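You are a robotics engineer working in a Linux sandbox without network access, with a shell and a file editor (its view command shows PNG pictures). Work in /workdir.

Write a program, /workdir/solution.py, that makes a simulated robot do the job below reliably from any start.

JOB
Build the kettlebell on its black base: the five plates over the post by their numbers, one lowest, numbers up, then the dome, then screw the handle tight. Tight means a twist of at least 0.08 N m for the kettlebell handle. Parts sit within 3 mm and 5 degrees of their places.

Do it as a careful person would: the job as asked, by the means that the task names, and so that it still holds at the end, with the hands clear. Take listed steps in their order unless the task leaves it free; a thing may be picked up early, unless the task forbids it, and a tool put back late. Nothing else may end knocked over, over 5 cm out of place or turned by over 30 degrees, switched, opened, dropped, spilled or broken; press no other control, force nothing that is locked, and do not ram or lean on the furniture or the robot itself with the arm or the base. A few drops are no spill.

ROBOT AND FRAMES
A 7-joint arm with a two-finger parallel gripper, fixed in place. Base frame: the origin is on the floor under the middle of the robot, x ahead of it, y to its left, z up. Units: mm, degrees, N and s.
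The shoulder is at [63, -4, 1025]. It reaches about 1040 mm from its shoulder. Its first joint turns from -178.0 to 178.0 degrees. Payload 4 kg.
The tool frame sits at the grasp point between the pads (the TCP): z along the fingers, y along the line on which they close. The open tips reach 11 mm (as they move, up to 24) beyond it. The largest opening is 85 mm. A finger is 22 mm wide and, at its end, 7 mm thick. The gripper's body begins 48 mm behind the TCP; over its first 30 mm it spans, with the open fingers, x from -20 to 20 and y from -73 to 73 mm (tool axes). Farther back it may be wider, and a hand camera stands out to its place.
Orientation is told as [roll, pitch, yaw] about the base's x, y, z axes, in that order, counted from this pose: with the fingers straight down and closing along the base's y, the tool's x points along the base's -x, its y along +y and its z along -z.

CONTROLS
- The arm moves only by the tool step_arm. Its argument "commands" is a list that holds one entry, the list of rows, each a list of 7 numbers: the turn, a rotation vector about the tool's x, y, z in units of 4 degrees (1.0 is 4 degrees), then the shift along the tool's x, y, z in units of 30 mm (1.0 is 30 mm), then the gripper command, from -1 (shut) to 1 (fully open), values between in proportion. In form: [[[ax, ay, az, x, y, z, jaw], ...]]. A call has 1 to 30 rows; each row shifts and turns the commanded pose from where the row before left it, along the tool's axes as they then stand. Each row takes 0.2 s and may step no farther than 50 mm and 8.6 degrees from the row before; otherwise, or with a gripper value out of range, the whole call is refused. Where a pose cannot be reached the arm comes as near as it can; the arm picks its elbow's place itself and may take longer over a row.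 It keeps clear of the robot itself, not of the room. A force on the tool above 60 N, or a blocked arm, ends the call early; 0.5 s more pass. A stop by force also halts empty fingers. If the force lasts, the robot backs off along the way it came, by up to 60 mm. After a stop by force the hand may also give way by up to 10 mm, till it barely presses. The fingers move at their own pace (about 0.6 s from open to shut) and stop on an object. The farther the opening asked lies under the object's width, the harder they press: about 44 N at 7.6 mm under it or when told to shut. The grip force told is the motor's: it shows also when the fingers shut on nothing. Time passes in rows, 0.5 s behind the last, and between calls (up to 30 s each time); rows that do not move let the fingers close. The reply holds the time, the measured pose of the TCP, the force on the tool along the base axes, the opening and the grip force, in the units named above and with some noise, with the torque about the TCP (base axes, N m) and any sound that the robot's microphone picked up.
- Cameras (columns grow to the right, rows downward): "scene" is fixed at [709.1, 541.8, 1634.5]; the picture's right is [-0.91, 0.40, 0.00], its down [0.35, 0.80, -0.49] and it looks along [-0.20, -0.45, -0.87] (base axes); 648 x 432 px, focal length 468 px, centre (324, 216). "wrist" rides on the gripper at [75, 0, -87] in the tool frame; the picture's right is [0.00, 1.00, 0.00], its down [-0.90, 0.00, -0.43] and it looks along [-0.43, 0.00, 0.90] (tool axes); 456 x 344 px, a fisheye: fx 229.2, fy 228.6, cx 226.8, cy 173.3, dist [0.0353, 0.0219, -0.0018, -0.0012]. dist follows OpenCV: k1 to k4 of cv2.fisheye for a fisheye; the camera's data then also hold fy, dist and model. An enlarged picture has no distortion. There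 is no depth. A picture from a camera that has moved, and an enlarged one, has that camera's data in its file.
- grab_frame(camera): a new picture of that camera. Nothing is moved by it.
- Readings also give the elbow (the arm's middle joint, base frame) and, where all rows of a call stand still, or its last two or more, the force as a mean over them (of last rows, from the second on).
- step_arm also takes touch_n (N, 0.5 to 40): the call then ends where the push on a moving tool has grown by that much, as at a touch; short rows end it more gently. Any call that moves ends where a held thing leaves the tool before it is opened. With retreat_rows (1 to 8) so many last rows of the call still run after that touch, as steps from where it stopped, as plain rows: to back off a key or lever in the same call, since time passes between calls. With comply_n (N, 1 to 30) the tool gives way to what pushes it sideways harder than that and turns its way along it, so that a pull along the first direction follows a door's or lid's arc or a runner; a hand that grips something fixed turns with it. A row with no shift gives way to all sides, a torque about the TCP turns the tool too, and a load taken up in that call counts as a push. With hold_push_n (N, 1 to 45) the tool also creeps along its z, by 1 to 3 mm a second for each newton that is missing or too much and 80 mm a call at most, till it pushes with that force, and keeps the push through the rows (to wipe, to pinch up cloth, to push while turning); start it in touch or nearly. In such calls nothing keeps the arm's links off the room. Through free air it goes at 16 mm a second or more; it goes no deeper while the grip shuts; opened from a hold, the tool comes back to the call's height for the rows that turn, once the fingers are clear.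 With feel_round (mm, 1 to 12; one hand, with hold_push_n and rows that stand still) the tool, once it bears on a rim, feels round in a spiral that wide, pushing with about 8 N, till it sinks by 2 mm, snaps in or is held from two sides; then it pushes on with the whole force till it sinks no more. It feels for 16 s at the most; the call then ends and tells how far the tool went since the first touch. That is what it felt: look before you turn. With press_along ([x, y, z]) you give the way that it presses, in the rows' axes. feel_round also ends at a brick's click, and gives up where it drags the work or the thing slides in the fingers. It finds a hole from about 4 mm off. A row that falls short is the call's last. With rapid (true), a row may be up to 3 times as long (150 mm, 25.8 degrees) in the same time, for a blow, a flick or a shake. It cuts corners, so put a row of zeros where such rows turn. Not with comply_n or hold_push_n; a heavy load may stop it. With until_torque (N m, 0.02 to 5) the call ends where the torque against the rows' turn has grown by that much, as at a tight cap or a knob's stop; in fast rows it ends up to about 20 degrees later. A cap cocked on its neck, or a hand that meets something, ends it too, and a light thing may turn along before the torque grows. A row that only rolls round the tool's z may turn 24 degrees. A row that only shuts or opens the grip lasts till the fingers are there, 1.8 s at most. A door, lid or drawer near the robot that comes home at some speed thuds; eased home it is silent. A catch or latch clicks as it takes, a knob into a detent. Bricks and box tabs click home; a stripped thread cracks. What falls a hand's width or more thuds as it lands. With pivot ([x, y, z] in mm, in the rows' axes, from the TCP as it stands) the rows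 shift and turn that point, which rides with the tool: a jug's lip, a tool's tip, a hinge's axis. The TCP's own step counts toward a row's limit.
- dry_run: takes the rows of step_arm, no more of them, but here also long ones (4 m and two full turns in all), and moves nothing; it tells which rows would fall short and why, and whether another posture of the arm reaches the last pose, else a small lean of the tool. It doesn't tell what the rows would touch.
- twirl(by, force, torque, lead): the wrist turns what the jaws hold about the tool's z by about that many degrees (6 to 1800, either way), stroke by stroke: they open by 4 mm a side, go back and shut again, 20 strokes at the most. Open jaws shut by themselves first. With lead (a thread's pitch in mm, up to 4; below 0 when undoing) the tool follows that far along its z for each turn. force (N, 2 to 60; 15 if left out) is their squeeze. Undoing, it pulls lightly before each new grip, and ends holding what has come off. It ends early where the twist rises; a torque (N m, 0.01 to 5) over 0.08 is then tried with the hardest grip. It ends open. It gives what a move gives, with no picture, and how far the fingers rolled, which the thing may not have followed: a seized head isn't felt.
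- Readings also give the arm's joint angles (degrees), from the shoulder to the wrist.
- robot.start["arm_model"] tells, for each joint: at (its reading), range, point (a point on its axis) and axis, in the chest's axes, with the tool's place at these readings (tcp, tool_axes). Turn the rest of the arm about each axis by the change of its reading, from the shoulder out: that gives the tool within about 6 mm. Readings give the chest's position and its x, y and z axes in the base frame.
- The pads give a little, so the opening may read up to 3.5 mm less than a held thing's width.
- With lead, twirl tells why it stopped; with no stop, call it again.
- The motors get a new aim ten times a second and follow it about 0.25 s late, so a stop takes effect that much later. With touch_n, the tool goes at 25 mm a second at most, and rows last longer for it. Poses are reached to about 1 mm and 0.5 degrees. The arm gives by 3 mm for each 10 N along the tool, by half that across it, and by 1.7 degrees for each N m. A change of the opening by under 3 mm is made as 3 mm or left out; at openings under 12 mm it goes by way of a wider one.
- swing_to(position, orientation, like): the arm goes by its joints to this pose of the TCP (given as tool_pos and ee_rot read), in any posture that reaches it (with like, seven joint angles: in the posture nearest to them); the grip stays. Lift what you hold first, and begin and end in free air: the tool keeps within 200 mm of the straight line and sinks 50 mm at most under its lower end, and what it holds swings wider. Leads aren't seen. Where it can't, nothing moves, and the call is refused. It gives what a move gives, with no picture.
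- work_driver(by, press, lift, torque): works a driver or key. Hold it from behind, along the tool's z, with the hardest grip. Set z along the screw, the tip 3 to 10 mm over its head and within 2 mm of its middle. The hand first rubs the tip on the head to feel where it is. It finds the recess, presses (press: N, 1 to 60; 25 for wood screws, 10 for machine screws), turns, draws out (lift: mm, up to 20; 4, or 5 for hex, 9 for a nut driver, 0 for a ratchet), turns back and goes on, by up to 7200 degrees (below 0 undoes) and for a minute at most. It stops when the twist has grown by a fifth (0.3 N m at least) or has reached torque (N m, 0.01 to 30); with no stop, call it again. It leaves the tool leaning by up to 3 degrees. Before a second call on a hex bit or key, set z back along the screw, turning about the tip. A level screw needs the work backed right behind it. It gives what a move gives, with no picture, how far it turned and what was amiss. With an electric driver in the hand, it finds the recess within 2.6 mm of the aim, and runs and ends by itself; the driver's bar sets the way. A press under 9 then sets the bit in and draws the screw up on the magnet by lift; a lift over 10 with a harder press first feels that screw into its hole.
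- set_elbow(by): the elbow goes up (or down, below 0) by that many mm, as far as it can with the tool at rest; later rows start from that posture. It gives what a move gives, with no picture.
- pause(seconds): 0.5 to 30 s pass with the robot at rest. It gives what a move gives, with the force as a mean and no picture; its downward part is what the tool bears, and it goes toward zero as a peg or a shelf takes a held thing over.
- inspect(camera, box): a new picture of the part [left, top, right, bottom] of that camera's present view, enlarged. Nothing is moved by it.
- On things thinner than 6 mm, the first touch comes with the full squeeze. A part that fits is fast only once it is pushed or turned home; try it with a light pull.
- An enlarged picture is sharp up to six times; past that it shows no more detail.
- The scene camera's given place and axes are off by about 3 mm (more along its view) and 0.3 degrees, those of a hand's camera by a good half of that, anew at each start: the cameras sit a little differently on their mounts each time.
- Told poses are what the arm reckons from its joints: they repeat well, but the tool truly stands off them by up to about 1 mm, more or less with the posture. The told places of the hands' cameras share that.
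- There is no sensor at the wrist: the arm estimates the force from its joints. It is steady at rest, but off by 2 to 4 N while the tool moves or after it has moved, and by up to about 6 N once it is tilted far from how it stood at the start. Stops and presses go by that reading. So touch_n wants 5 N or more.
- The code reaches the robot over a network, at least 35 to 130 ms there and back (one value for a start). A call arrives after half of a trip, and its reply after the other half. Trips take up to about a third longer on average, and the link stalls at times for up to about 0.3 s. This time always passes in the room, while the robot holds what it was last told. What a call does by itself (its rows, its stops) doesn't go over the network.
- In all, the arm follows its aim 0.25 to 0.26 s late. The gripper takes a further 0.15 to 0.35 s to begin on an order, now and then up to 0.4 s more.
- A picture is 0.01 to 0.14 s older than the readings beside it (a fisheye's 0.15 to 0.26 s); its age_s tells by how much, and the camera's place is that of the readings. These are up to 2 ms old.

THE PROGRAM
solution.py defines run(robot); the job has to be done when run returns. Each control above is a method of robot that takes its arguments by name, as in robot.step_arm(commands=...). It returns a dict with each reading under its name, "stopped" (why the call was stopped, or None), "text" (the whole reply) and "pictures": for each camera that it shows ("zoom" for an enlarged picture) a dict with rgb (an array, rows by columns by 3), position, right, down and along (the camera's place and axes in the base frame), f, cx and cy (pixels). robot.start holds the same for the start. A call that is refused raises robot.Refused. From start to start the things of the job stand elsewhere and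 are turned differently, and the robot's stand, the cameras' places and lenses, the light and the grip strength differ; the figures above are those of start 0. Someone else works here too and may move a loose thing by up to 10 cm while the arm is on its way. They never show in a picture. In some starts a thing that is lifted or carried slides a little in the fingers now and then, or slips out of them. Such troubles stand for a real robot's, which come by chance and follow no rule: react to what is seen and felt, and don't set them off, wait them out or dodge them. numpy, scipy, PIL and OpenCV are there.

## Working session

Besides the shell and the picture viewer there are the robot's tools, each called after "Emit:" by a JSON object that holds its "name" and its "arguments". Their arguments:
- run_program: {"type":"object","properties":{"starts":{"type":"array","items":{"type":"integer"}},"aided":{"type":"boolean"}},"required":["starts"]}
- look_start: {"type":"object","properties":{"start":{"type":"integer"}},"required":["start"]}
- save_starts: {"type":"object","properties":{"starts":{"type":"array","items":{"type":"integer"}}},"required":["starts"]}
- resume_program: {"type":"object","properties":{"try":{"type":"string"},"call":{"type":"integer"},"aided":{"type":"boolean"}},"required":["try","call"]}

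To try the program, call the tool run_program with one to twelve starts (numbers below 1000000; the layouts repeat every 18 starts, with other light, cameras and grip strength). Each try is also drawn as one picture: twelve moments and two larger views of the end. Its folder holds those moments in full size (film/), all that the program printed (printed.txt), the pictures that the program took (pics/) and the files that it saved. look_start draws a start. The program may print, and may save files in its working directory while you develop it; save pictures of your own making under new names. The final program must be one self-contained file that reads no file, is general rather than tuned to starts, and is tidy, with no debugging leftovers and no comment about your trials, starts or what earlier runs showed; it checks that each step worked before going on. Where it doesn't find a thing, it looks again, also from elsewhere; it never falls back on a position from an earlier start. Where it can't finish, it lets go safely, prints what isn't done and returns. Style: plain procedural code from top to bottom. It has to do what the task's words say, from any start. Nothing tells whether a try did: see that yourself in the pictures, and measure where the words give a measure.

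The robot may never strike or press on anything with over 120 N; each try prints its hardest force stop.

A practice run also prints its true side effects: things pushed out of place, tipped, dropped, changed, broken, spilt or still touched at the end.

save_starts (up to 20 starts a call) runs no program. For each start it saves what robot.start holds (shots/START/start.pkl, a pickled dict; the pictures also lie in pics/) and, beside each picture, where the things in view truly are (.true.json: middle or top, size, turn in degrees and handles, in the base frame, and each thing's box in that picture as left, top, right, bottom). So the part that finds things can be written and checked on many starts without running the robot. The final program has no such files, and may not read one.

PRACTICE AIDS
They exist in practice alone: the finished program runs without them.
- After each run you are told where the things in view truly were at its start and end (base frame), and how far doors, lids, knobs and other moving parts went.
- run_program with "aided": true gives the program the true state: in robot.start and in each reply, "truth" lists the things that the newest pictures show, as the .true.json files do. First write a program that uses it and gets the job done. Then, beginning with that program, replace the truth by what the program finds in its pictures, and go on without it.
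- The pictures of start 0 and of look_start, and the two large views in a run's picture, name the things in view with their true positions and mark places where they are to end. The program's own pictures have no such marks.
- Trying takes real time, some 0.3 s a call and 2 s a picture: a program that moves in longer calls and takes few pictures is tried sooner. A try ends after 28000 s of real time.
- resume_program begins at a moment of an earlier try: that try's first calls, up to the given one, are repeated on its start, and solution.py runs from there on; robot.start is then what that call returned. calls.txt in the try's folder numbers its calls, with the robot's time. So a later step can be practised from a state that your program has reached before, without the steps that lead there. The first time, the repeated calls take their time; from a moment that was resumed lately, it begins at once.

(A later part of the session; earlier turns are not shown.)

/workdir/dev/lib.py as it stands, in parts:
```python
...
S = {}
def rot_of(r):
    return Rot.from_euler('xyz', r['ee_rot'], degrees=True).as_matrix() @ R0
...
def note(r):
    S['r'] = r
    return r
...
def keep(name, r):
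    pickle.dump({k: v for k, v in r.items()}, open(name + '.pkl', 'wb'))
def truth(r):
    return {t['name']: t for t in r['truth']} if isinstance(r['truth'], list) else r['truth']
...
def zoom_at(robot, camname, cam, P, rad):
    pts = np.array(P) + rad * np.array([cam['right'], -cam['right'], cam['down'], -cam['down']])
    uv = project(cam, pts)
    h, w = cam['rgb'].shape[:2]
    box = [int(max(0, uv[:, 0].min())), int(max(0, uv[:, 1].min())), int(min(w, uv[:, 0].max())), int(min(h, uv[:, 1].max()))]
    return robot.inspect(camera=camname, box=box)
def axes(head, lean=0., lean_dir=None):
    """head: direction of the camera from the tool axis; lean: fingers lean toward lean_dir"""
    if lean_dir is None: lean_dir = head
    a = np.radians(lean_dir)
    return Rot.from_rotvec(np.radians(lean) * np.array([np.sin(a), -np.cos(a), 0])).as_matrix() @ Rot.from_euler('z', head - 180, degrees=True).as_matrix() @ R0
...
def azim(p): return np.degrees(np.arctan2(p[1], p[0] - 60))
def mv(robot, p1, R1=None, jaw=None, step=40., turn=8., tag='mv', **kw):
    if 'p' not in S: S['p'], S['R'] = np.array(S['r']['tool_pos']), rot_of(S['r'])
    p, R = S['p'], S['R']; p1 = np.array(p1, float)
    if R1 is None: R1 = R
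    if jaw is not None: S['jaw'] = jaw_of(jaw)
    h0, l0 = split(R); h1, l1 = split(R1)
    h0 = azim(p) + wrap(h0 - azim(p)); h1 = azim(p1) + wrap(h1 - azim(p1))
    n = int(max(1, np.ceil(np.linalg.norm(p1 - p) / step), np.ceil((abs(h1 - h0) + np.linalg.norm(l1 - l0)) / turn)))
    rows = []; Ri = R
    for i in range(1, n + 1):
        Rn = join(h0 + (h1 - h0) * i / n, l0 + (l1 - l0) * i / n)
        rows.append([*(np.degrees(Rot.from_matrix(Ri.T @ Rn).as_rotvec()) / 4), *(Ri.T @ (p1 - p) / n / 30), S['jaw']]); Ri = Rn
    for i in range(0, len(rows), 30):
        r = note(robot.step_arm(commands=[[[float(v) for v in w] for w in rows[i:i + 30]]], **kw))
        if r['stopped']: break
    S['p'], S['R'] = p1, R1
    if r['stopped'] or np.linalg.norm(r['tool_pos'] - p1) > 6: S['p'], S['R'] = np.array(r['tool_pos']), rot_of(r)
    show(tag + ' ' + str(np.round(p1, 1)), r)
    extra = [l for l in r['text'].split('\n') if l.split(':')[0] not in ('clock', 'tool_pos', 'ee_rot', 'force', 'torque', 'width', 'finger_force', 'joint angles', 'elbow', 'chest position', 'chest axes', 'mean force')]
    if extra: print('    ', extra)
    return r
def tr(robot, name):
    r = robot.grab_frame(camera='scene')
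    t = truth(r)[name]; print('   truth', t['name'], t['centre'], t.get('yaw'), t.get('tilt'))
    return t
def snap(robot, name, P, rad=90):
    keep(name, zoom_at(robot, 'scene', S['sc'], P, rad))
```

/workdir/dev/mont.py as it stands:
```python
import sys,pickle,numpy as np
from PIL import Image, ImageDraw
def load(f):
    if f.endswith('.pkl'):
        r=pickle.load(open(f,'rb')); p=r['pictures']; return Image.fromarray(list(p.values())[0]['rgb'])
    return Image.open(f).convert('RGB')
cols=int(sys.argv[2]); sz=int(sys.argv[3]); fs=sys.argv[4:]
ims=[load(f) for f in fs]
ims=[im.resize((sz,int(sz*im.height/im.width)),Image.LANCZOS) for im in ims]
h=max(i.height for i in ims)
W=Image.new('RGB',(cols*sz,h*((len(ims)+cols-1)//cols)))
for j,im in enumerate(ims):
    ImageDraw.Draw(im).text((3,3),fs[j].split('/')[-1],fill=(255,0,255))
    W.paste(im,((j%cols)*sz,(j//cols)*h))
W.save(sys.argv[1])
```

```bash
cd /workdir; sed -i "s/'chest axes', 'mean force')\]/'chest axes', 'mean force', \"joints allow a turn about the tool's z of\") and not l.startswith('stopped')]/" dev/lib.py; cd runs/006_start3; grep -v -e "joints allow" printed.txt | sed 's/the force on the tool changed.*got//' | cut -c1-200 | head -75;  python3 ../../dev/mont.py /tmp/a.png 3 650 above.pkl grip.pkl over0.pkl overz0.pkl overz1.pkl overz2.pkl seat0.pkl seat1.pkl seat4.pkl
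```

```text
home [479.6, 100.1, 1019.7] [0.2, -0.1, -170.0] F [1.0, 1.3, 0.8] T [-0.12, -0.06, 0.04] w 85.2 0.0 t 8.8 None [11.6, 18.4, -2.4, 89.2, 1.0, 72.5, -4.3]
mv [510.8 -21.  922.2] [511.4, -21.0, 922.2] [-0.2, 27.7, -172.0] F [-0.2, 2.6, 1.4] T [-0.32, 0.12, -0.19] w 44.4 0.0 t 10.5 None [-16.2, 14.8, -9.8, 124.1, -18.4, 15.2, 31.9]
mv [510.8 -21.  800.2] [511.4, -20.7, 800.3] [-0.2, 28.2, -172.0] F [1.5, 2.5, 2.6] T [-0.54, 0.31, -0.02] w 44.4 0.0 t 12.0 None [-24.1, 35.5, -21.6, 131.7, -18.3, -13.2, 36.1]
touch [510.8 -21.  777.2] [511.6, -20.7, 785.5] [-0.1, 28.2, -172.0] F [0.4, 2.7, 2.9] T [-0.52, 0.21, -0.19] w 44.4 0.0 t 14.7 stopped in row 10:  [-23.8, 38.3, -21.4, 132.0, -16.7, -16.1, 35.2]
zt 763.3398484159652
mv [510.8 -21.  788. ] [510.6, -20.0, 787.4] [-0.2, 28.2, -172.0] F [0.8, 1.6, 1.2] T [-0.35, 0.17, -0.19] w 44.4 0.1 t 15.5 None [-23.8, 37.9, -21.5, 132.1, -16.8, -15.9, 35.1]
close [510.8 -21.  788. ] [510.1, -20.5, 787.8] [0.0, 27.8, -171.9] F [-0.7, 2.3, 0.8] T [-0.45, -0.01, -0.13] w 34.0 24.8 t 16.8 None [-23.3, 37.6, -20.9, 131.9, -17.2, -15.2, 35.2]
mv [510.8 -21.  822.2] [510.5, -20.6, 822.3] [0.1, 27.8, -171.9] F [0.5, 2.2, -5.3] T [-0.37, 0.1, -0.15] w 34.0 24.9 t 18.3 None [-22.3, 31.0, -19.3, 130.8, -18.5, -7.7, 35.0]
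pause [510.6, -20.6, 822.0] [0.0, 27.8, -171.9] F [0.4, 2.5, -5.2] T [-0.41, 0.09, -0.16] w 34.0 24.8 t 19.9 None [-22.3, 31.1, -19.3, 130.8, -18.5, -7.7, 35.0]
   truth red weight plate [518.0, -20.0, 799.0] 98.0 0
mv [510.8 -21.  917.2] [510.6, -20.1, 917.8] [0.1, 27.8, -171.9] F [0.7, 1.5, -5.2] T [-0.25, 0.03, -0.03] w 34.0 25.1 t 21.2 None [-16.1, 15.3, -10.2, 124.7, -17.8, 13.9, 31.3]
mv [660.8  99.8 917.2] [661.0, 100.0, 917.3] [-0.1, 27.8, -170.5] F [-0.8, 1.5, -3.7] T [-0.37, -0.19, -0.01] w 34.0 24.5 t 23.2 None [13.3, 31.1, 6.1, 97.1, -8.7, 24.3, 7.8]
mv [660.8  99.8 905.2] [661.3, 99.7, 904.7] [-0.2, 27.8, -170.6] F [-0.1, 2.8, -3.0] T [-0.43, -0.03, -0.14] w 34.0 24.7 t 24.0 None [12.9, 32.1, 5.6, 98.0, -9.0, 22.4, 8.1]
   truth red weight plate [669.0, 101.0, 882.0] 99.0 0
enter [660.8  99.8 887.2] [660.9, 100.4, 886.8] [-0.1, 27.8, -170.5] F [-0.9, 2.1, -2.9] T [-0.44, -0.01, 0.02] w 34.0 24.8 t 26.8 None [12.6, 33.8, 5.0, 99.1, -9.3, 19.7, 8.4]
seat [660.8  99.8 800.2] [661.0, 100.1, 810.0] [-0.1, 27.8, -170.5] F [-0.4, 1.3, 0.1] T [-0.24, 0.15, 0.02] w 34.0 24.7 t 31.7 stopped in row 22:  [10.4, 41.8, 1.8, 102.3, -9.9, 8.2, 9.6]
z [668.08334038 101.3260454  787.789122  ]
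mv [661.  100.1 811. ] [661.1, 100.2, 810.2] [-0.1, 27.8, -170.5] F [0.5, 1.4, -1.6] T [-0.14, 0.14, 0.05] w 34.0 24.6 t 32.7 None [10.4, 41.7, 1.8, 102.3, -9.9, 8.3, 9.6]
open [661.  100.1 811. ] [661.3, 100.4, 811.6] [-0.1, 27.8, -170.5] F [1.4, 2.1, 0.8] T [-0.21, 0.01, 0.01] w 44.8 0.2 t 33.9 None [10.4, 41.6, 1.9, 102.2, -9.9, 8.5, 9.6]
mv [660.8  99.8 922.2] [660.4, 99.2, 922.0] [-0.2, 28.0, -171.1] F [0.7, 1.4, 1.0] T [-0.13, 0.12, -0.18] w 44.8 0.0 t 35.1 None [13.5, 30.5, 6.2, 97.1, -8.1, 24.7, 6.7]
   truth red weight plate [668.0, 101.0, 787.0] 99.0 0
   truth kettlebell base [668.0, 101.0, 816.0] -64.0 0
mv [493.5 310.7 922.2] [493.7, 311.3, 922.5] [-0.4, 27.9, 127.4] F [-0.3, 1.7, 1.7] T [-0.12, -0.18, -0.19] w 44.8 0.0 t 38.4 None [77.0, 47.1, 49.8, 79.8, -6.7, 65.6, -87.9]
mv [493.5 310.7 800.2] [493.9, 311.3, 799.9] [-0.2, 27.8, 127.6] F [0.0, 2.4, 2.2] T [-0.27, 0.17, -0.17] w 44.8 0.2 t 39.9 None [75.1, 57.0, 44.9, 85.5, -11.2, 51.6, -90.4]
touch [493.5 310.7 777.2] [494.4, 311.7, 785.4] [-0.2, 27.8, 127.6] F [-1.8, 1.7, 2.9] T [-0.08, -0.05, 0.04] w 44.8 0.3 t 42.7 stopped in row 11:  [74.7, 58.4, 44.3, 85.6, -11.7, 50.2, -90.6]
zt 763.1892149596038
mv [493.5 310.7 787.9] [493.8, 310.0, 787.2] [0.1, 28.2, 128.0] F [-0.6, 1.2, 0.8] T [-0.1, -0.08, -0.08] w 44.4 0.1 t 43.5 None [75.0, 58.3, 44.5, 85.8, -11.4, 50.3, -90.5]
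close [493.5 310.7 787.9] [493.5, 310.3, 787.4] [-0.1, 28.1, 128.0] F [-1.4, 1.6, 2.0] T [-0.03, -0.27, -0.05] w 34.0 24.9 t 45.2 None [75.0, 58.2, 44.5, 86.0, -11.4, 50.1, -90.5]
mv [493.5 310.7 822.2] [492.8, 310.7, 821.9] [0.0, 28.1, 128.0] F [-0.3, 1.8, -5.9] T [-0.25, 0.02, -0.21] w 34.0 24.8 t 46.6 None [75.6, 55.0, 45.7, 85.2, -9.9, 53.7, -89.9]
pause [492.8, 310.4, 821.7] [0.0, 28.1, 128.0] F [-0.1, 2.1, -5.5] T [-0.26, 0.05, -0.22] w 34.0 25.0 t 48.2 None [75.6, 55.0, 45.7, 85.2, -9.9, 53.7, -89.9]
   truth orange weight plate [497.0, 305.0, 799.0] -142.0 0
mv [493.5 310.7 917.2] [492.5, 310.3, 917.2] [0.0, 28.0, 128.0] F [-0.1, 1.5, -5.0] T [-0.13, 0.05, -0.05] w 34.0 24.9 t 49.6 None [76.7, 47.1, 48.7, 80.4, -5.9, 64.8, -88.3]
mv [660.8  99.8 917.2] [660.6, 99.9, 918.6] [0.2, 27.9, -170.5] F [0.4, 0.9, -4.7] T [-0.24, 0.1, -0.04] w 34.0 25.2 t 52.8 None [13.2, 30.9, 5.7, 97.2, -7.0, 24.3, 6.0]
mv [660.8  99.8 905.2] [660.4, 100.6, 906.0] [0.2, 27.9, -170.6] F [0.5, 1.8, -3.6] T [-0.25, 0.14, -0.11] w 34.0 24.7 t 53.6 None [13.1, 31.9, 5.3, 98.1, -7.2, 22.3, 6.1]
   truth orange weight plate [667.0, 101.0, 884.0] -81.0 0
enter [660.8  99.8 887.2] [661.7, 100.6, 887.4] [0.2, 27.8, -170.6] F [0.7, 1.7, -2.5] T [-0.22, 0.27, 0.12] w 34.0 24.3 t 56.3 None [12.6, 33.8, 4.7, 99.0, -7.4, 19.7, 6.4]
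seat [660.8  99.8 810.2] [661.8, 100.3, 819.9] [0.2, 27.8, -170.6] F [-0.3, 0.9, -0.3] T [-0.15, 0.11, -0.06] w 34.0 25.0 t 61.0 stopped in row 20:  [11.0, 40.7, 2.4, 101.9, -8.0, 9.6, 7.4]
z [668.90509003 101.39486232 797.68921496]
mv [661.8 100.3 820.9] [661.3, 100.0, 820.0] [0.2, 27.8, -170.5] F [1.0, 1.9, -2.6] T [-0.14, 0.27, -0.11] w 34.0 24.7 t 61.9 None [10.9, 40.7, 2.3, 102.1, -7.9, 9.5, 7.4]
open [661.8 100.3 820.9] [661.5, 100.0, 821.3] [0.2, 27.8, -170.5] F [0.2, 0.0, 1.4] T [-0.03, 0.06, 0.02] w 44.8 0.0 t 63.1 None [10.9, 40.6, 2.3, 102.0, -7.9, 9.7, 7.4]
mv [660.8  99.8 922.2] [659.9, 99.7, 922.3] [0.1, 28.1, -170.1] F [1.4, 1.2, 1.8] T [-0.16, 0.29, 0.05] w 44.8 0.0 t 64.3 None [12.4, 30.4, 4.7, 97.3, -6.5, 24.3, 6.2]
   truth orange weight plate [668.0, 101.0, 797.0] -81.0 0
   truth kettlebell base [668.0, 101.0, 816.0] -64.0 0
mv [ 491.  -236.9  922.2] [491.4, -238.5, 921.7] [0.3, 28.4, -164.6] F [-0.4, 2.2, 0.2] T [-0.41, -0.05, -0.13] w 44.8 0.0 t 67.2 None [-64.9, 27.2, -29.2, 108.6, -19.3, 32.0, 70.8]
mv [ 491.  -236.9  800.2] [491.6, -237.2, 799.3] [0.0, 28.2, -164.7] F [0.7, 1.2, 2.2] T [-0.19, 0.25, -0.02] w 44.8 0.2 t 68.7 None [-64.7, 43.3, -30.5, 114.5, -18.1, 12.0, 76.8]
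touch [ 491.  -236.9  777.2] [492.2, -237.7, 785.2] [0.1, 28.2, -164.6] F [0.2, 1.7, 2.4] T [-0.19, 0.13, -0.08] w 44.8 0.1 t 71.5 stopped in row 11:  [-64.6, 45.3, -30.5, 114.7, -17.6, 9.8, 77.2]
zt 763.0398484159653
mv [ 491.  -236.9  787.7] [491.3, -236.6, 787.6] [0.1, 28.2, -165.1] F [0.9, 2.1, 0.7] T [-0.2, 0.04, -0.14] w 44.8 0.1 t 72.3 None [-64.6, 44.9, -30.6, 115.1, -17.9, 9.6, 76.8]
close [ 491.  -236.9  787.7] [490.8, -236.7, 787.6] [0.2, 28.2, -165.1] F [0.0, 3.8, 0.9] T [-0.48, -0.03, -0.27] w 34.0 24.1 t 74.0 None [-64.6, 44.8, -30.6, 115.3, -17.9, 9.4, 76.8]
mv [ 491.  -236.9  822.2] [491.1, -237.1, 822.1] [0.0, 28.0, -165.2] F [1.3, 1.6, -6.7] T [-0.4, 0.12, -0.13] w 34.0 25.8 t 75.5 None [-64.4, 39.7, -30.1, 114.1, -18.1, 15.3, 74.6]
pause [490.9, -236.9, 821.9] [0.0, 28.0, -165.2] F [1.1, 1.8, -6.7] T [-0.42, 0.11, -0.14] w 34.0 24.7 t 77.1 None [-64.4, 39.7, -30.1, 114.1, -18.1, 15.3, 74.7]
   truth yellow weight plate [498.0, -235.0, 799.0] -75.0 0
mv [ 491.  -236.9  917.2] [490.4, -236.7, 917.2] [0.0, 27.9, -165.2] F [-0.1, 1.2, -5.1] T [-0.28, -0.03, -0.11] w 34.0 25.0 t 78.4 None [-64.8, 27.6, -29.5, 108.9, -18.2, 31.3, 69.2]
mv [660.8  99.8 917.2] [661.5, 99.4, 916.3] [-0.1, 27.9, -170.9] F [0.4, 0.7, -4.5] T [-0.22, 0.21, -0.01] w 34.0 24.8 t 81.0 None [12.0, 31.1, 4.0, 97.2, -5.5, 23.8, 4.5]
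mv [660.8  99.8 905.2] [661.6, 98.9, 905.3] [-0.2, 28.1, -170.9] F [-1.1, 0.3, -3.6] T [-0.07, 0.02, 0.04] w 34.0 25.0 t 81.8 None [11.4, 32.1, 3.4, 98.1, -5.7, 21.8, 5.0]
   truth yellow weight plate [668.0, 100.0, 882.0] -81.0 0
enter [660.8  99.8 887.2] [661.4, 99.9, 886.6] [-0.2, 28.0, -170.8] F [-1.3, 1.1, -2.7] T [-0.24, 0.16, 0.02] w 34.0 25.0 t 84.7 None [11.2, 33.8, 3.1, 99.2, -5.9, 19.1, 5.2]
seat [660.8  99.8 820.2] [661.3, 99.9, 830.2] [-0.1, 28.1, -170.7] F [0.3, 2.1, -1.6] T [-0.38, 0.19, -0.05] w 34.0 24.4 t 88.7 stopped in row 17:  [10.4, 39.5, 1.7, 102.0, -6.2, 10.4, 5.7]
z [668.50224642 101.12009031 808.02706546]
mv [661.3  99.9 831.2] [661.0, 99.9, 830.2] [-0.1, 28.2, -170.7] F [1.5, 3.7, -2.8] T [-0.44, 0.17, -0.04] w 34.0 24.5 t 89.8 None [10.3, 39.5, 1.6, 102.1, -6.2, 10.3, 5.8]
open [661.3  99.9 831.2] [661.8, 99.1, 831.6] [-0.1, 28.2, -170.7] F [-0.1, 1.3, 0.7] T [-0.26, 0.04, -0.03] w 44.8 0.0 t 91.0 None [10.2, 39.4, 1.6, 101.9, -6.2, 10.5, 5.9]
mv [660.8  99.8 922.2] [660.8, 99.3, 921.7] [-0.1, 28.1, -170.7] F [0.6, 0.5, -0.2] T [-0.17, 0.11, 0.05] w 44.8 0.1 t 92.3 None [11.6, 30.5, 3.7, 97.2, -5.2, 24.2, 4.5]
   truth yellow weight plate [668.0, 101.0, 807.0] -80.0 0
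   truth kettlebell base [668.0, 101.0, 816.0] -64.0 0
mv [657.6 263.4 922.2] [658.3, 262.7, 921.9] [0.2, 28.1, 151.8] F [0.4, 0.7, 2.4] T [-0.08, 0.18, 0.04] w 44.8 0.0 t 94.7 None [53.2, 47.0, 36.0, 72.2, -2.1, 51.4, -57.5]
mv [657.6 263.4 800.2] [658.3, 263.2, 800.4] [0.2, 28.2, 151.9] F [-0.6, 1.4, 2.2] T [-0.23, 0.03, -0.04] w 44.8 0.0 t 96.2 None [52.7, 56.5, 33.9, 78.3, -4.2, 37.1, -60.7]
touch [657.6 263.4 777.2] [657.9, 263.7, 785.7] [0.1, 28.1, 151.9] F [-0.5, 2.0, 2.9] T [-0.26, 0.06, 0.01] w 44.8 0.1 t 99.0 stopped in row 11:  [52.6, 57.8, 33.5, 78.5, -4.6, 35.6, -61.1]
zt 763.5270654584973
mv [657.6 263.4 788.2] [657.1, 262.8, 787.8] [0.2, 28.1, 151.9] F [0.6, 2.2, 0.7] T [-0.38, 0.08, -0.11] w 44.8 0.0 t 99.8 None [52.7, 57.5, 33.6, 78.8, -4.5, 35.7, -61.0]
close [657.6 263.4 788.2] [657.5, 263.0, 788.1] [0.1, 28.2, 152.4] F [1.3, 2.3, 1.5] T [-0.22, -0.06, -0.02] w 34.0 25.1 t 101.0 None [52.6, 57.4, 33.5, 79.0, -4.3, 35.2, -60.7]
mv [657.6 263.4 822.2] [657.9, 262.5, 822.1] [0.2, 28.0, 152.4] F [0.4, 2.6, -4.5] T [-0.35, 0.09, -0.03] w 34.0 25.2 t 102.4 None [52.6, 54.3, 33.9, 78.0, -3.6, 39.0, -59.6]
pause [657.2, 262.3, 822.0] [0.2, 28.0, 152.4] F [0.8, 2.4, -3.9] T [-0.28, 0.18, 0.05] w 34.0 24.8 t 104.0 None [52.7, 54.2, 33.9, 78.2, -3.6, 38.9, -59.7]
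   truth green weight plate [663.0, 259.0, 799.0] -119.0 0
mv [657.6 263.4 917.2] [657.3, 262.1, 916.7] [0.2, 28.0, 152.4] F [0.3, 1.6, -2.1] T [-0.14, 0.28, -0.02] w 34.0 25.0 t 105.5 None [52.9, 46.8, 35.2, 73.2, -1.6, 50.1, -57.4]
mv [660.8  99.8 917.2] [661.2, 98.2, 916.7] [0.1, 28.0, -170.3] F [-0.5, 2.0, -3.3] T [-0.34, 0.02, -0.06] w 34.0 24.8 t 107.6 None [10.9, 31.0, 2.7, 97.3, -4.0, 23.8, 4.0]
```

View /tmp/a.png

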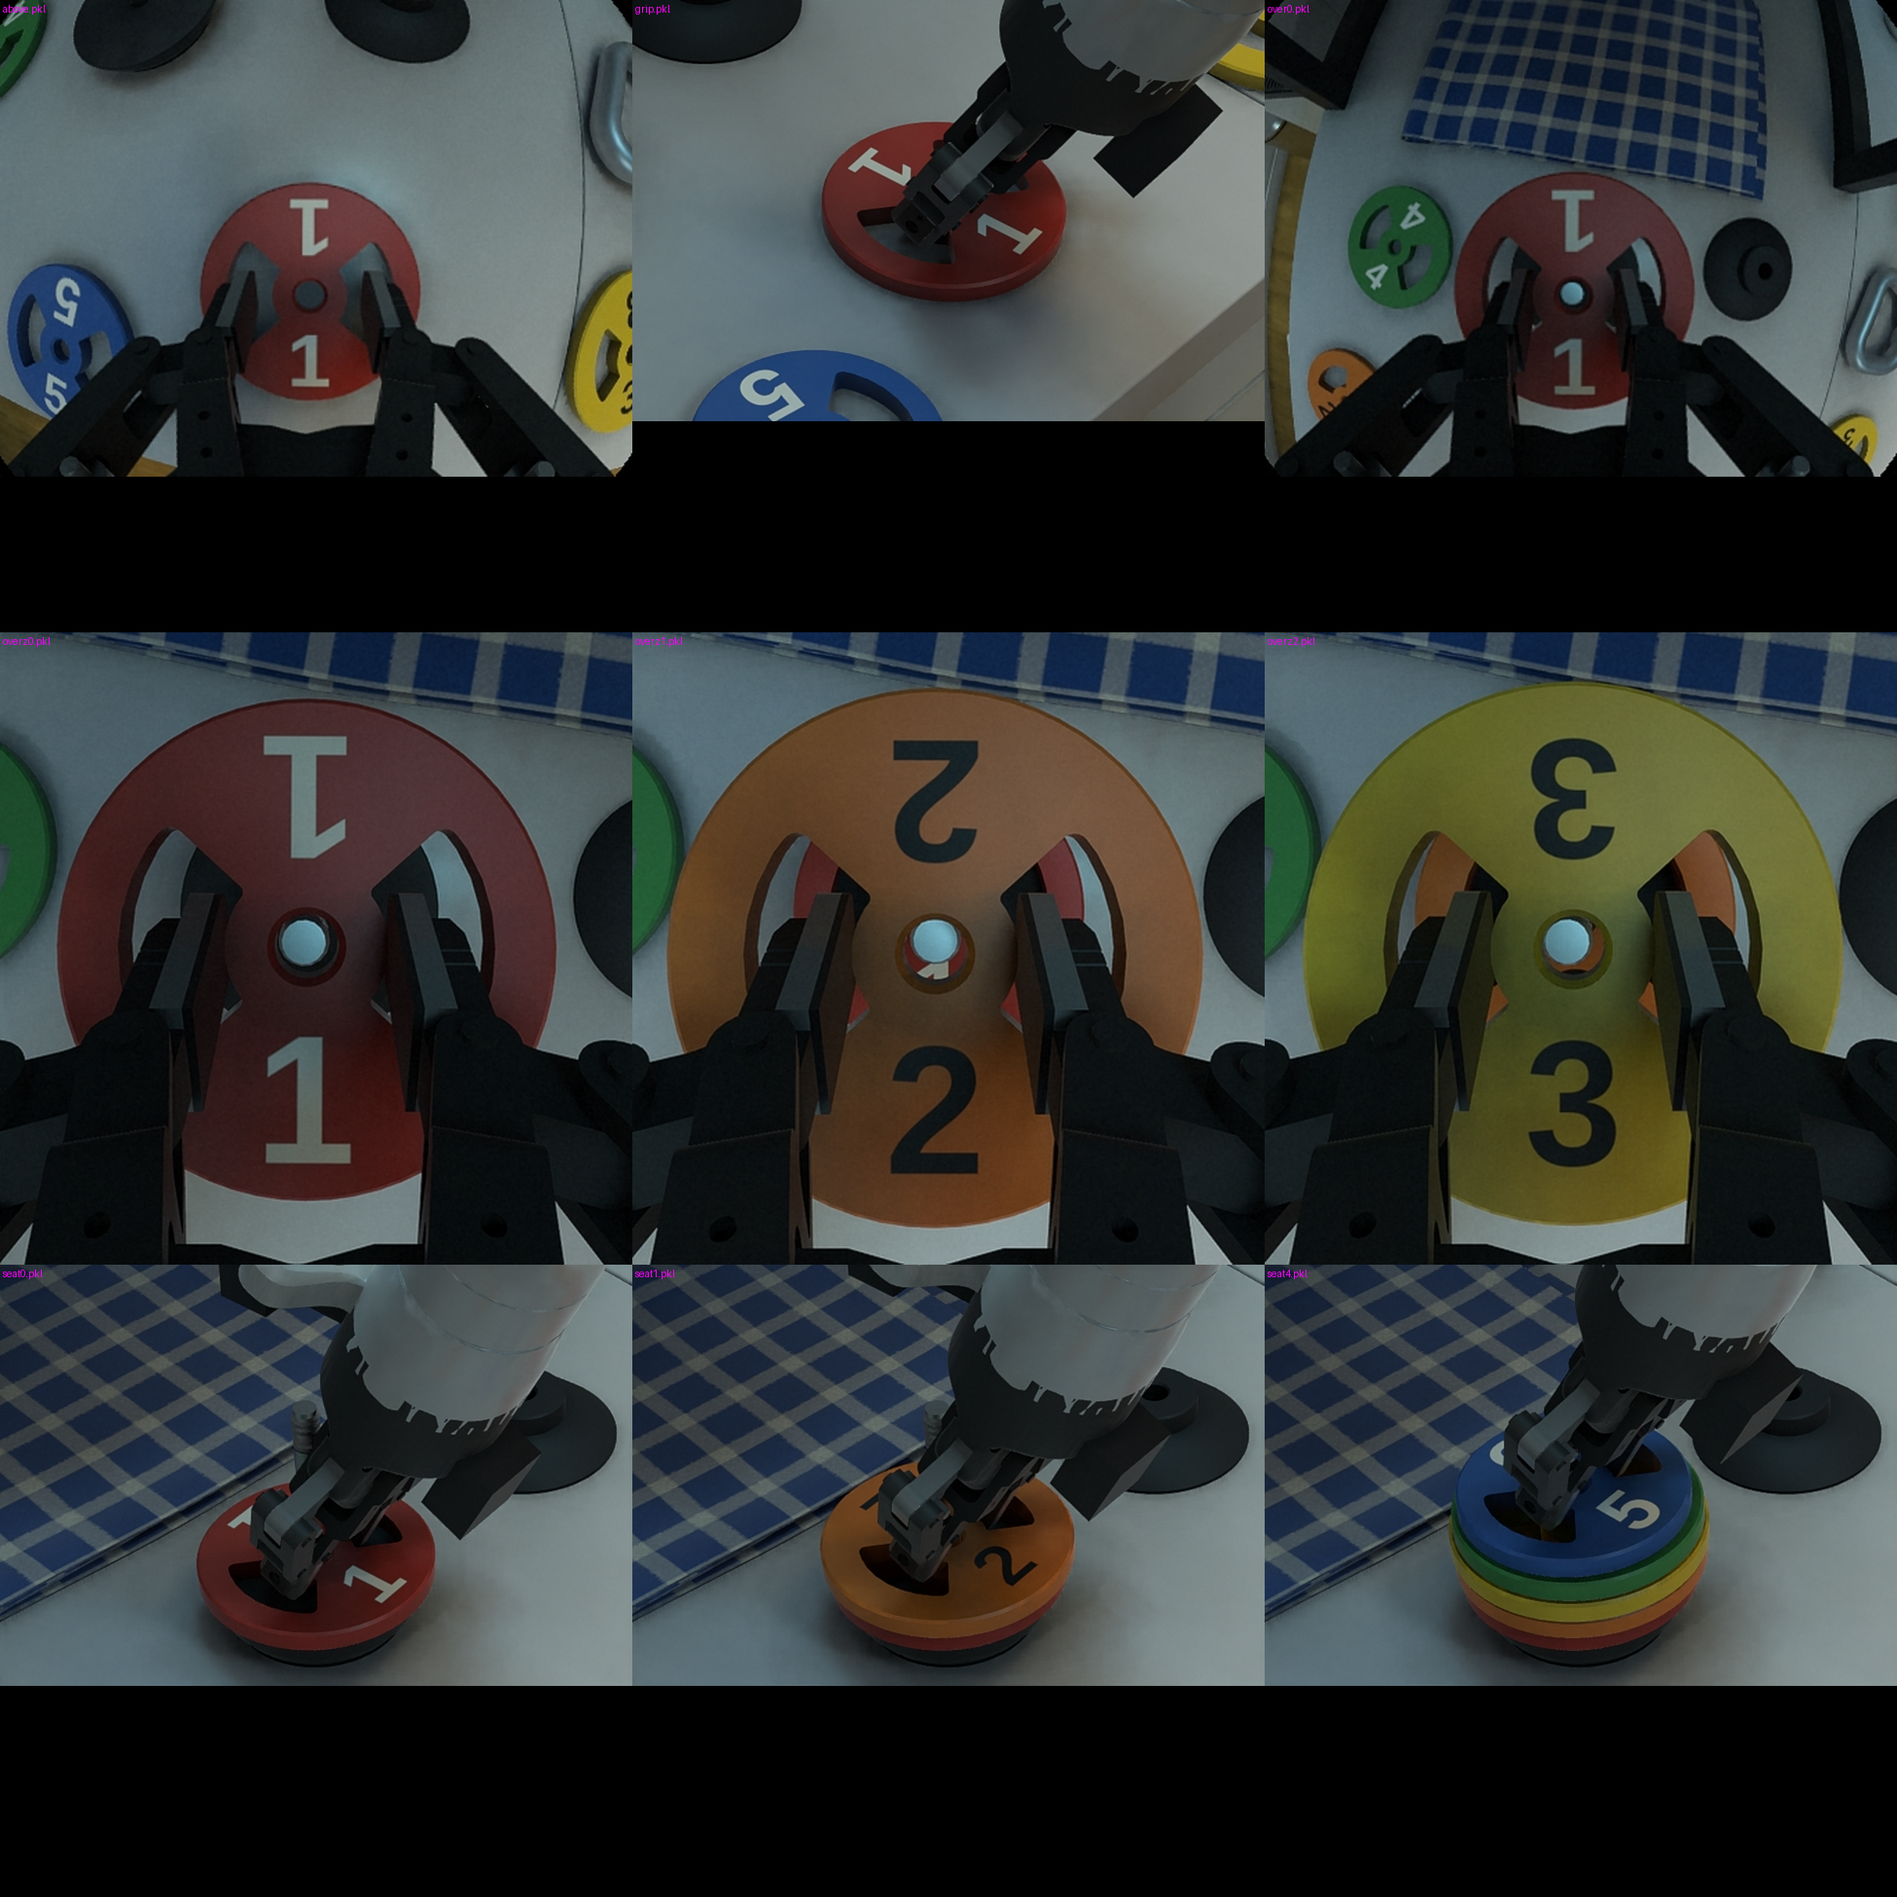

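```bash
cd /workdir; cat > dev/p4.py <<'EOF'
def run(robot):
    g0 = robot.grab_frame(camera='scene'); S['sc'] = g0['pictures']['scene']; T = truth(g0)
    note(robot.pause(seconds=0.5)); S['jaw'] = 1
    b = np.array(T['kettlebell base']['centre'])
    c = np.array(T['kettlebell dome']['centre'])
    R = axes(azim(c), 28)
    g = np.array([-4, 0, 23.])
    at = lambda xy, z, R: np.array([xy[0], xy[1], z]) - R @ g
    mv(robot, at(c, 900, R), R, 52)
    gr = robot.grab_frame(camera='wrist'); keep('dome', zoom_at(robot, 'wrist', gr['pictures']['wrist'], c, 70))
    mv(robot, at(c, 795, R), R)
    r = mv(robot, at(c, 770, R), R, step=2, touch_n=6, tag='touch')
    zt = (np.array(r['tool_pos']) + rot_of(r) @ g)[2]; print('zt', zt)
    mv(robot, at(c, zt + 4, R), R)
    mv(robot, S['p'], jaw=0, tag='close')
    snap(robot, 'grip', c)
    mv(robot, at(c, 910, R), R, step=20)
    tr(robot, 'kettlebell dome')
    R = axes(azim(b), 28)
    mv(robot, at(b, 910, R), R)
    mv(robot, at(b, 898, R), R)
    gr = robot.grab_frame(camera='wrist'); keep('overz', zoom_at(robot, 'wrist', gr['pictures']['wrist'], [b[0], b[1], 885], 60))
    tr(robot, 'kettlebell dome')
    r = mv(robot, at(b, 840, R), R, step=2.5, touch_n=6, tag='enter')
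    print('z', (np.array(r['tool_pos']) + rot_of(r) @ g))
    mv(robot, S['p'], jaw=52, tag='open')
    mv(robot, at(b, 900, R), R, jaw=52)
    mv(robot, S['p'], jaw=85)
    gr = robot.grab_frame(camera='wrist'); keep('stack', zoom_at(robot, 'wrist', gr['pictures']['wrist'], [b[0], b[1], 860], 60))
    snap(robot, 'seat', b + [0, 0, 20], 60)
    tr(robot, 'kettlebell dome')
    t = tr(robot, 'kettlebell handle'); c = np.array(t['centre'])
    for j, (h, lean) in enumerate([(-20, 25.5), (70, 0), (-110, 0), (-20, 45)]):
        R = axes(h, lean)
        p = c - R @ np.array([-0.43, 0, 0.903]) * 270 - R @ np.array([75, 0, -87])
        mv(robot, p, R)
        gr = robot.grab_frame(camera='wrist'); keep(f'han{j}', zoom_at(robot, 'wrist', gr['pictures']['wrist'], c, 80))
    mv(robot, [600, -200, 920], axes(-20, 0))
EOF
cat dev/lib.py dev/p4.py > solution.py
```

```text
(no output)
```

Emit:
{"name": "resume_program", "arguments": {"try": "006_start3", "call": 113, "aided": true}}

```text
start 3: the program ran to its end; ended at 184 s after 39 calls; force stops 0; side effects: none; picture: runs/007_start3/film.png
truly, at the start (base frame, mm): kettlebell base middle [668.0, 101.0, 816.0], turned -64.0 degrees; red weight plate middle [518.0, -20.0, 765.0], turned 98.0 degrees; orange weight plate middle [498.0, 305.0, 765.0], turned -142.0 degrees; yellow weight plate middle [498.0, -235.0, 765.0], turned -75.0 degrees; green weight plate middle [664.0, 260.0, 765.0], turned -118.0 degrees; blue weight plate middle [460.0, 117.0, 765.0], turned 81.0 degrees; kettlebell dome middle [695.0, -50.0, 773.0], turned -74.0 degrees; kettlebell handle middle [659.0, -238.0, 776.0], turned 160.0 degrees
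truly, at the end (base frame, mm): kettlebell base middle [668.0, 101.0, 816.0], turned -64.0 degrees; red weight plate middle [669.0, 101.0, 787.0], turned 99.0 degrees; orange weight plate middle [668.0, 101.0, 797.0], turned -81.0 degrees; yellow weight plate middle [668.0, 101.0, 807.0], turned -81.0 degrees; green weight plate middle [668.0, 101.0, 817.0], turned -81.0 degrees; blue weight plate middle [668.0, 101.0, 827.0], turned 100.0 degrees; kettlebell dome middle [668.0, 102.0, 845.0], turned -64.0 degrees; kettlebell handle middle [659.0, -238.0, 776.0], turned 160.0 degrees; sponge middle [790.0, -310.0, 776.0]; used paper cup middle [720.0, -480.0, 799.0], turned -70.0 degrees; top left drawer unit drawer middle [639.0, 100.0, 648.0], slid to 0.0 (shut 0.0, open 455.0); used paper cup middle [850.0, -500.0, 799.0], turned -120.0 degrees; tea towel middle [871.0, 113.0, 763.0], its own corners [[757.0, -54.0, 761.0], [761.0, -53.0, 763.0], [760.0, -46.0, 764.0], [760.0, -41.0, 766.0]], 26% lying open
truly, parts that move: top left drawer unit drawer slides from 0 (shut) to 455 (open) mm: 0 at the start, 0 to 0 on the way, 0 at the end; second left drawer unit drawer slides from 0 (shut) to 455 (open) mm: 0 at the start, 0 to 0 on the way, 0 at the end; third left drawer unit drawer slides from 0 (shut) to 455 (open) mm: 0 at the start, 0 to 0 on the way, 0 at the end; spray bottle trigger turns from 0 (shut) to 20 (open) degrees: -0 at the start, -0 to -0 on the way, -0 at the end
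687.8 -49.4 932.2] [688.0, -48.5, 931.2] [0.2, 27.5, 175.3] F [0.1, 1.5, -3.9] T [-0.19, 0.21, -0.07] w 40.0 23.9 t 156.2 None [-0.5, 32.3, 5.9, 91.6, -6.2, 28.8, 4.7]
   truth kettlebell dome [696.0, -50.0, 903.0] -77.0 0
mv [660.8  99.8 932.2] [662.4, 99.6, 931.4] [0.2, 27.6, -170.7] F [1.1, 0.4, -4.4] T [-0.16, 0.21, 0.13] w 40.0 23.9 t 157.7 None [11.5, 30.1, 3.1, 95.5, -3.1, 26.9, 2.5]
mv [660.8  99.8 920.2] [661.5, 101.0, 919.6] [0.0, 27.6, -170.8] F [-1.0, 1.6, -3.5] T [-0.19, -0.01, 0.04] w 40.0 24.2 t 158.5 None [11.3, 31.0, 2.8, 96.6, -3.3, 24.9, 2.6]
   truth kettlebell dome [669.0, 102.0, 891.0] -63.0 1
enter [660.8  99.8 862.2] [661.6, 100.4, 911.1] [0.0, 27.4, -170.7] F [-1.6, 1.2, -2.9] T [-0.34, 0.14, 0.06] w 40.0 24.2 t 160.7 stopped in row 6: the force on the tool changed by as much as was asked; the commanded pose now lies on the row's line, as far along as the tool got [11.2, 31.8, 2.7, 96.9, -3.3, 24.0, 2.7]
z [668.54088538 101.53661357 888.839447  ]
open [661.6 100.4 911.1] [662.5, 100.8, 912.4] [0.0, 27.7, -170.8] F [0.5, 1.3, 2.8] T [-0.26, 0.2, 0.0] w 51.6 0.1 t 161.9 None [11.2, 31.7, 2.7, 97.0, -3.3, 23.7, 2.7]
mv [660.8  99.8 922.2] [661.5, 100.0, 922.7] [0.2, 28.4, -170.7] F [-0.1, 1.8, 0.9] T [-0.33, -0.03, -0.24] w 51.6 0.0 t 162.8 None [11.3, 30.5, 2.8, 97.2, -3.2, 24.0, 2.6]
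mv [660.8  99.8 922.2] [661.6, 100.0, 922.7] [0.2, 28.4, -170.7] F [-0.1, 1.8, 0.9] T [-0.33, -0.03, -0.24] w 85.2 0.1 t 164.0 None [11.3, 30.5, 2.8, 97.2, -3.2, 24.0, 2.6]
   truth kettlebell dome [668.0, 102.0, 845.0] -64.0 0
   truth kettlebell handle [659.0, -238.0, 776.0] 160.0 98
mv [ 630.4 -227.6  935.2] [630.7, -226.3, 935.4] [-0.3, 25.8, 159.6] F [0.1, 2.2, 2.6] T [-0.31, 0.17, -0.09] w 85.2 0.2 t 167.7 None [-17.9, 30.8, 6.8, 92.4, -9.5, 31.5, 9.7]
mv [ 673.1 -199.4  932.8] [673.2, -198.5, 934.0] [0.2, 0.2, -109.8] F [-1.5, 2.6, 0.5] T [-0.48, -0.28, 0.25] w 85.2 0.0 t 171.6 None [-22.4, 52.8, -12.6, 44.9, 9.9, 82.9, 83.7]
mv [ 644.9 -276.6  932.8] [645.6, -276.3, 933.2] [-0.3, -0.1, 69.7] F [-0.5, 2.4, 0.1] T [-0.44, -0.01, 0.2] w 85.2 0.1 t 177.0 None [-17.9, 53.1, 22.2, 45.0, -17.9, 84.1, -76.8]
mv [ 582.1 -210.   915.9] [582.6, -210.5, 916.9] [-0.2, 45.2, 159.7] F [1.4, 3.0, 2.1] T [-0.26, 0.16, -0.33] w 85.2 0.1 t 182.0 None [-27.0, 25.8, -4.8, 123.2, 1.6, -14.1, 1.6]
mv [ 600. -200.  920.] [600.5, -200.5, 921.1] [0.1, 0.3, 159.7] F [-2.0, 0.7, 0.7] T [-0.21, -0.34, 0.23] w 85.2 0.0 t 184.4 None [-21.0, 41.7, -1.1, 68.5, 0.9, 69.5, -0.4]
```

```bash
cd /workdir; cd runs/007_start3; head -8 printed.txt | cut -c1-200;  python3 ../../dev/mont.py /tmp/a.png 3 640 dome.pkl grip.pkl overz.pkl stack.pkl seat.pkl han?.pkl
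```

```text
mv [687.8 -49.4 922.2] [687.8, -49.3, 922.9] [-0.4, 27.8, 175.4] F [-1.1, 1.4, 1.6] T [-0.23, -0.04, -0.05] w 52.4 0.1 t 146.5 None [-2.0, 32.8, 4.5, 92.5, -6.9, 27.1, 6.0]
mv [687.8 -49.4 817.2] [687.1, -48.9, 817.4] [-0.2, 27.9, 175.5] F [0.2, 2.8, 2.1] T [-0.45, 0.12, -0.2] w 52.4 0.0 t 147.9 None [-3.6, 42.6, 1.9, 98.1, -7.8, 11.5, 7.4]
touch [687.8 -49.4 792.2] [687.3, -49.4, 797.1] [-0.3, 28.1, 175.5] F [0.0, 1.9, 3.0] T [-0.24, 0.09, -0.08] w 52.8 1.0 t 151.4 stopped in row 13: the force on the tool changed by as much as was asked
zt 774.9273126721828
mv [687.8 -49.4 801.1] [687.6, -48.8, 800.6] [0.1, 27.7, 175.7] F [-0.3, 1.1, 0.9] T [-0.2, -0.14, -0.05] w 52.4 0.1 t 152.2 None [-3.3, 44.5, 1.9, 98.3, -7.7, 9.6, 7.4]
close [687.8 -49.4 801.1] [688.4, -48.8, 800.9] [0.4, 27.6, 175.5] F [0.7, 1.3, 1.8] T [-0.35, 0.15, 0.06] w 40.0 24.5 t 153.9 None [-2.5, 44.5, 2.8, 98.0, -7.8, 10.0, 6.8]
mv [687.8 -49.4 932.2] [688.0, -48.5, 931.2] [0.2, 27.5, 175.3] F [0.1, 1.5, -3.9] T [-0.19, 0.21, -0.07] w 40.0 23.9 t 156.2 None [-0.5, 32.3, 5.9, 91.6, -6.2, 28.8, 4.7]
   truth kettlebell dome [696.0, -50.0, 903.0] -77.0 0
```

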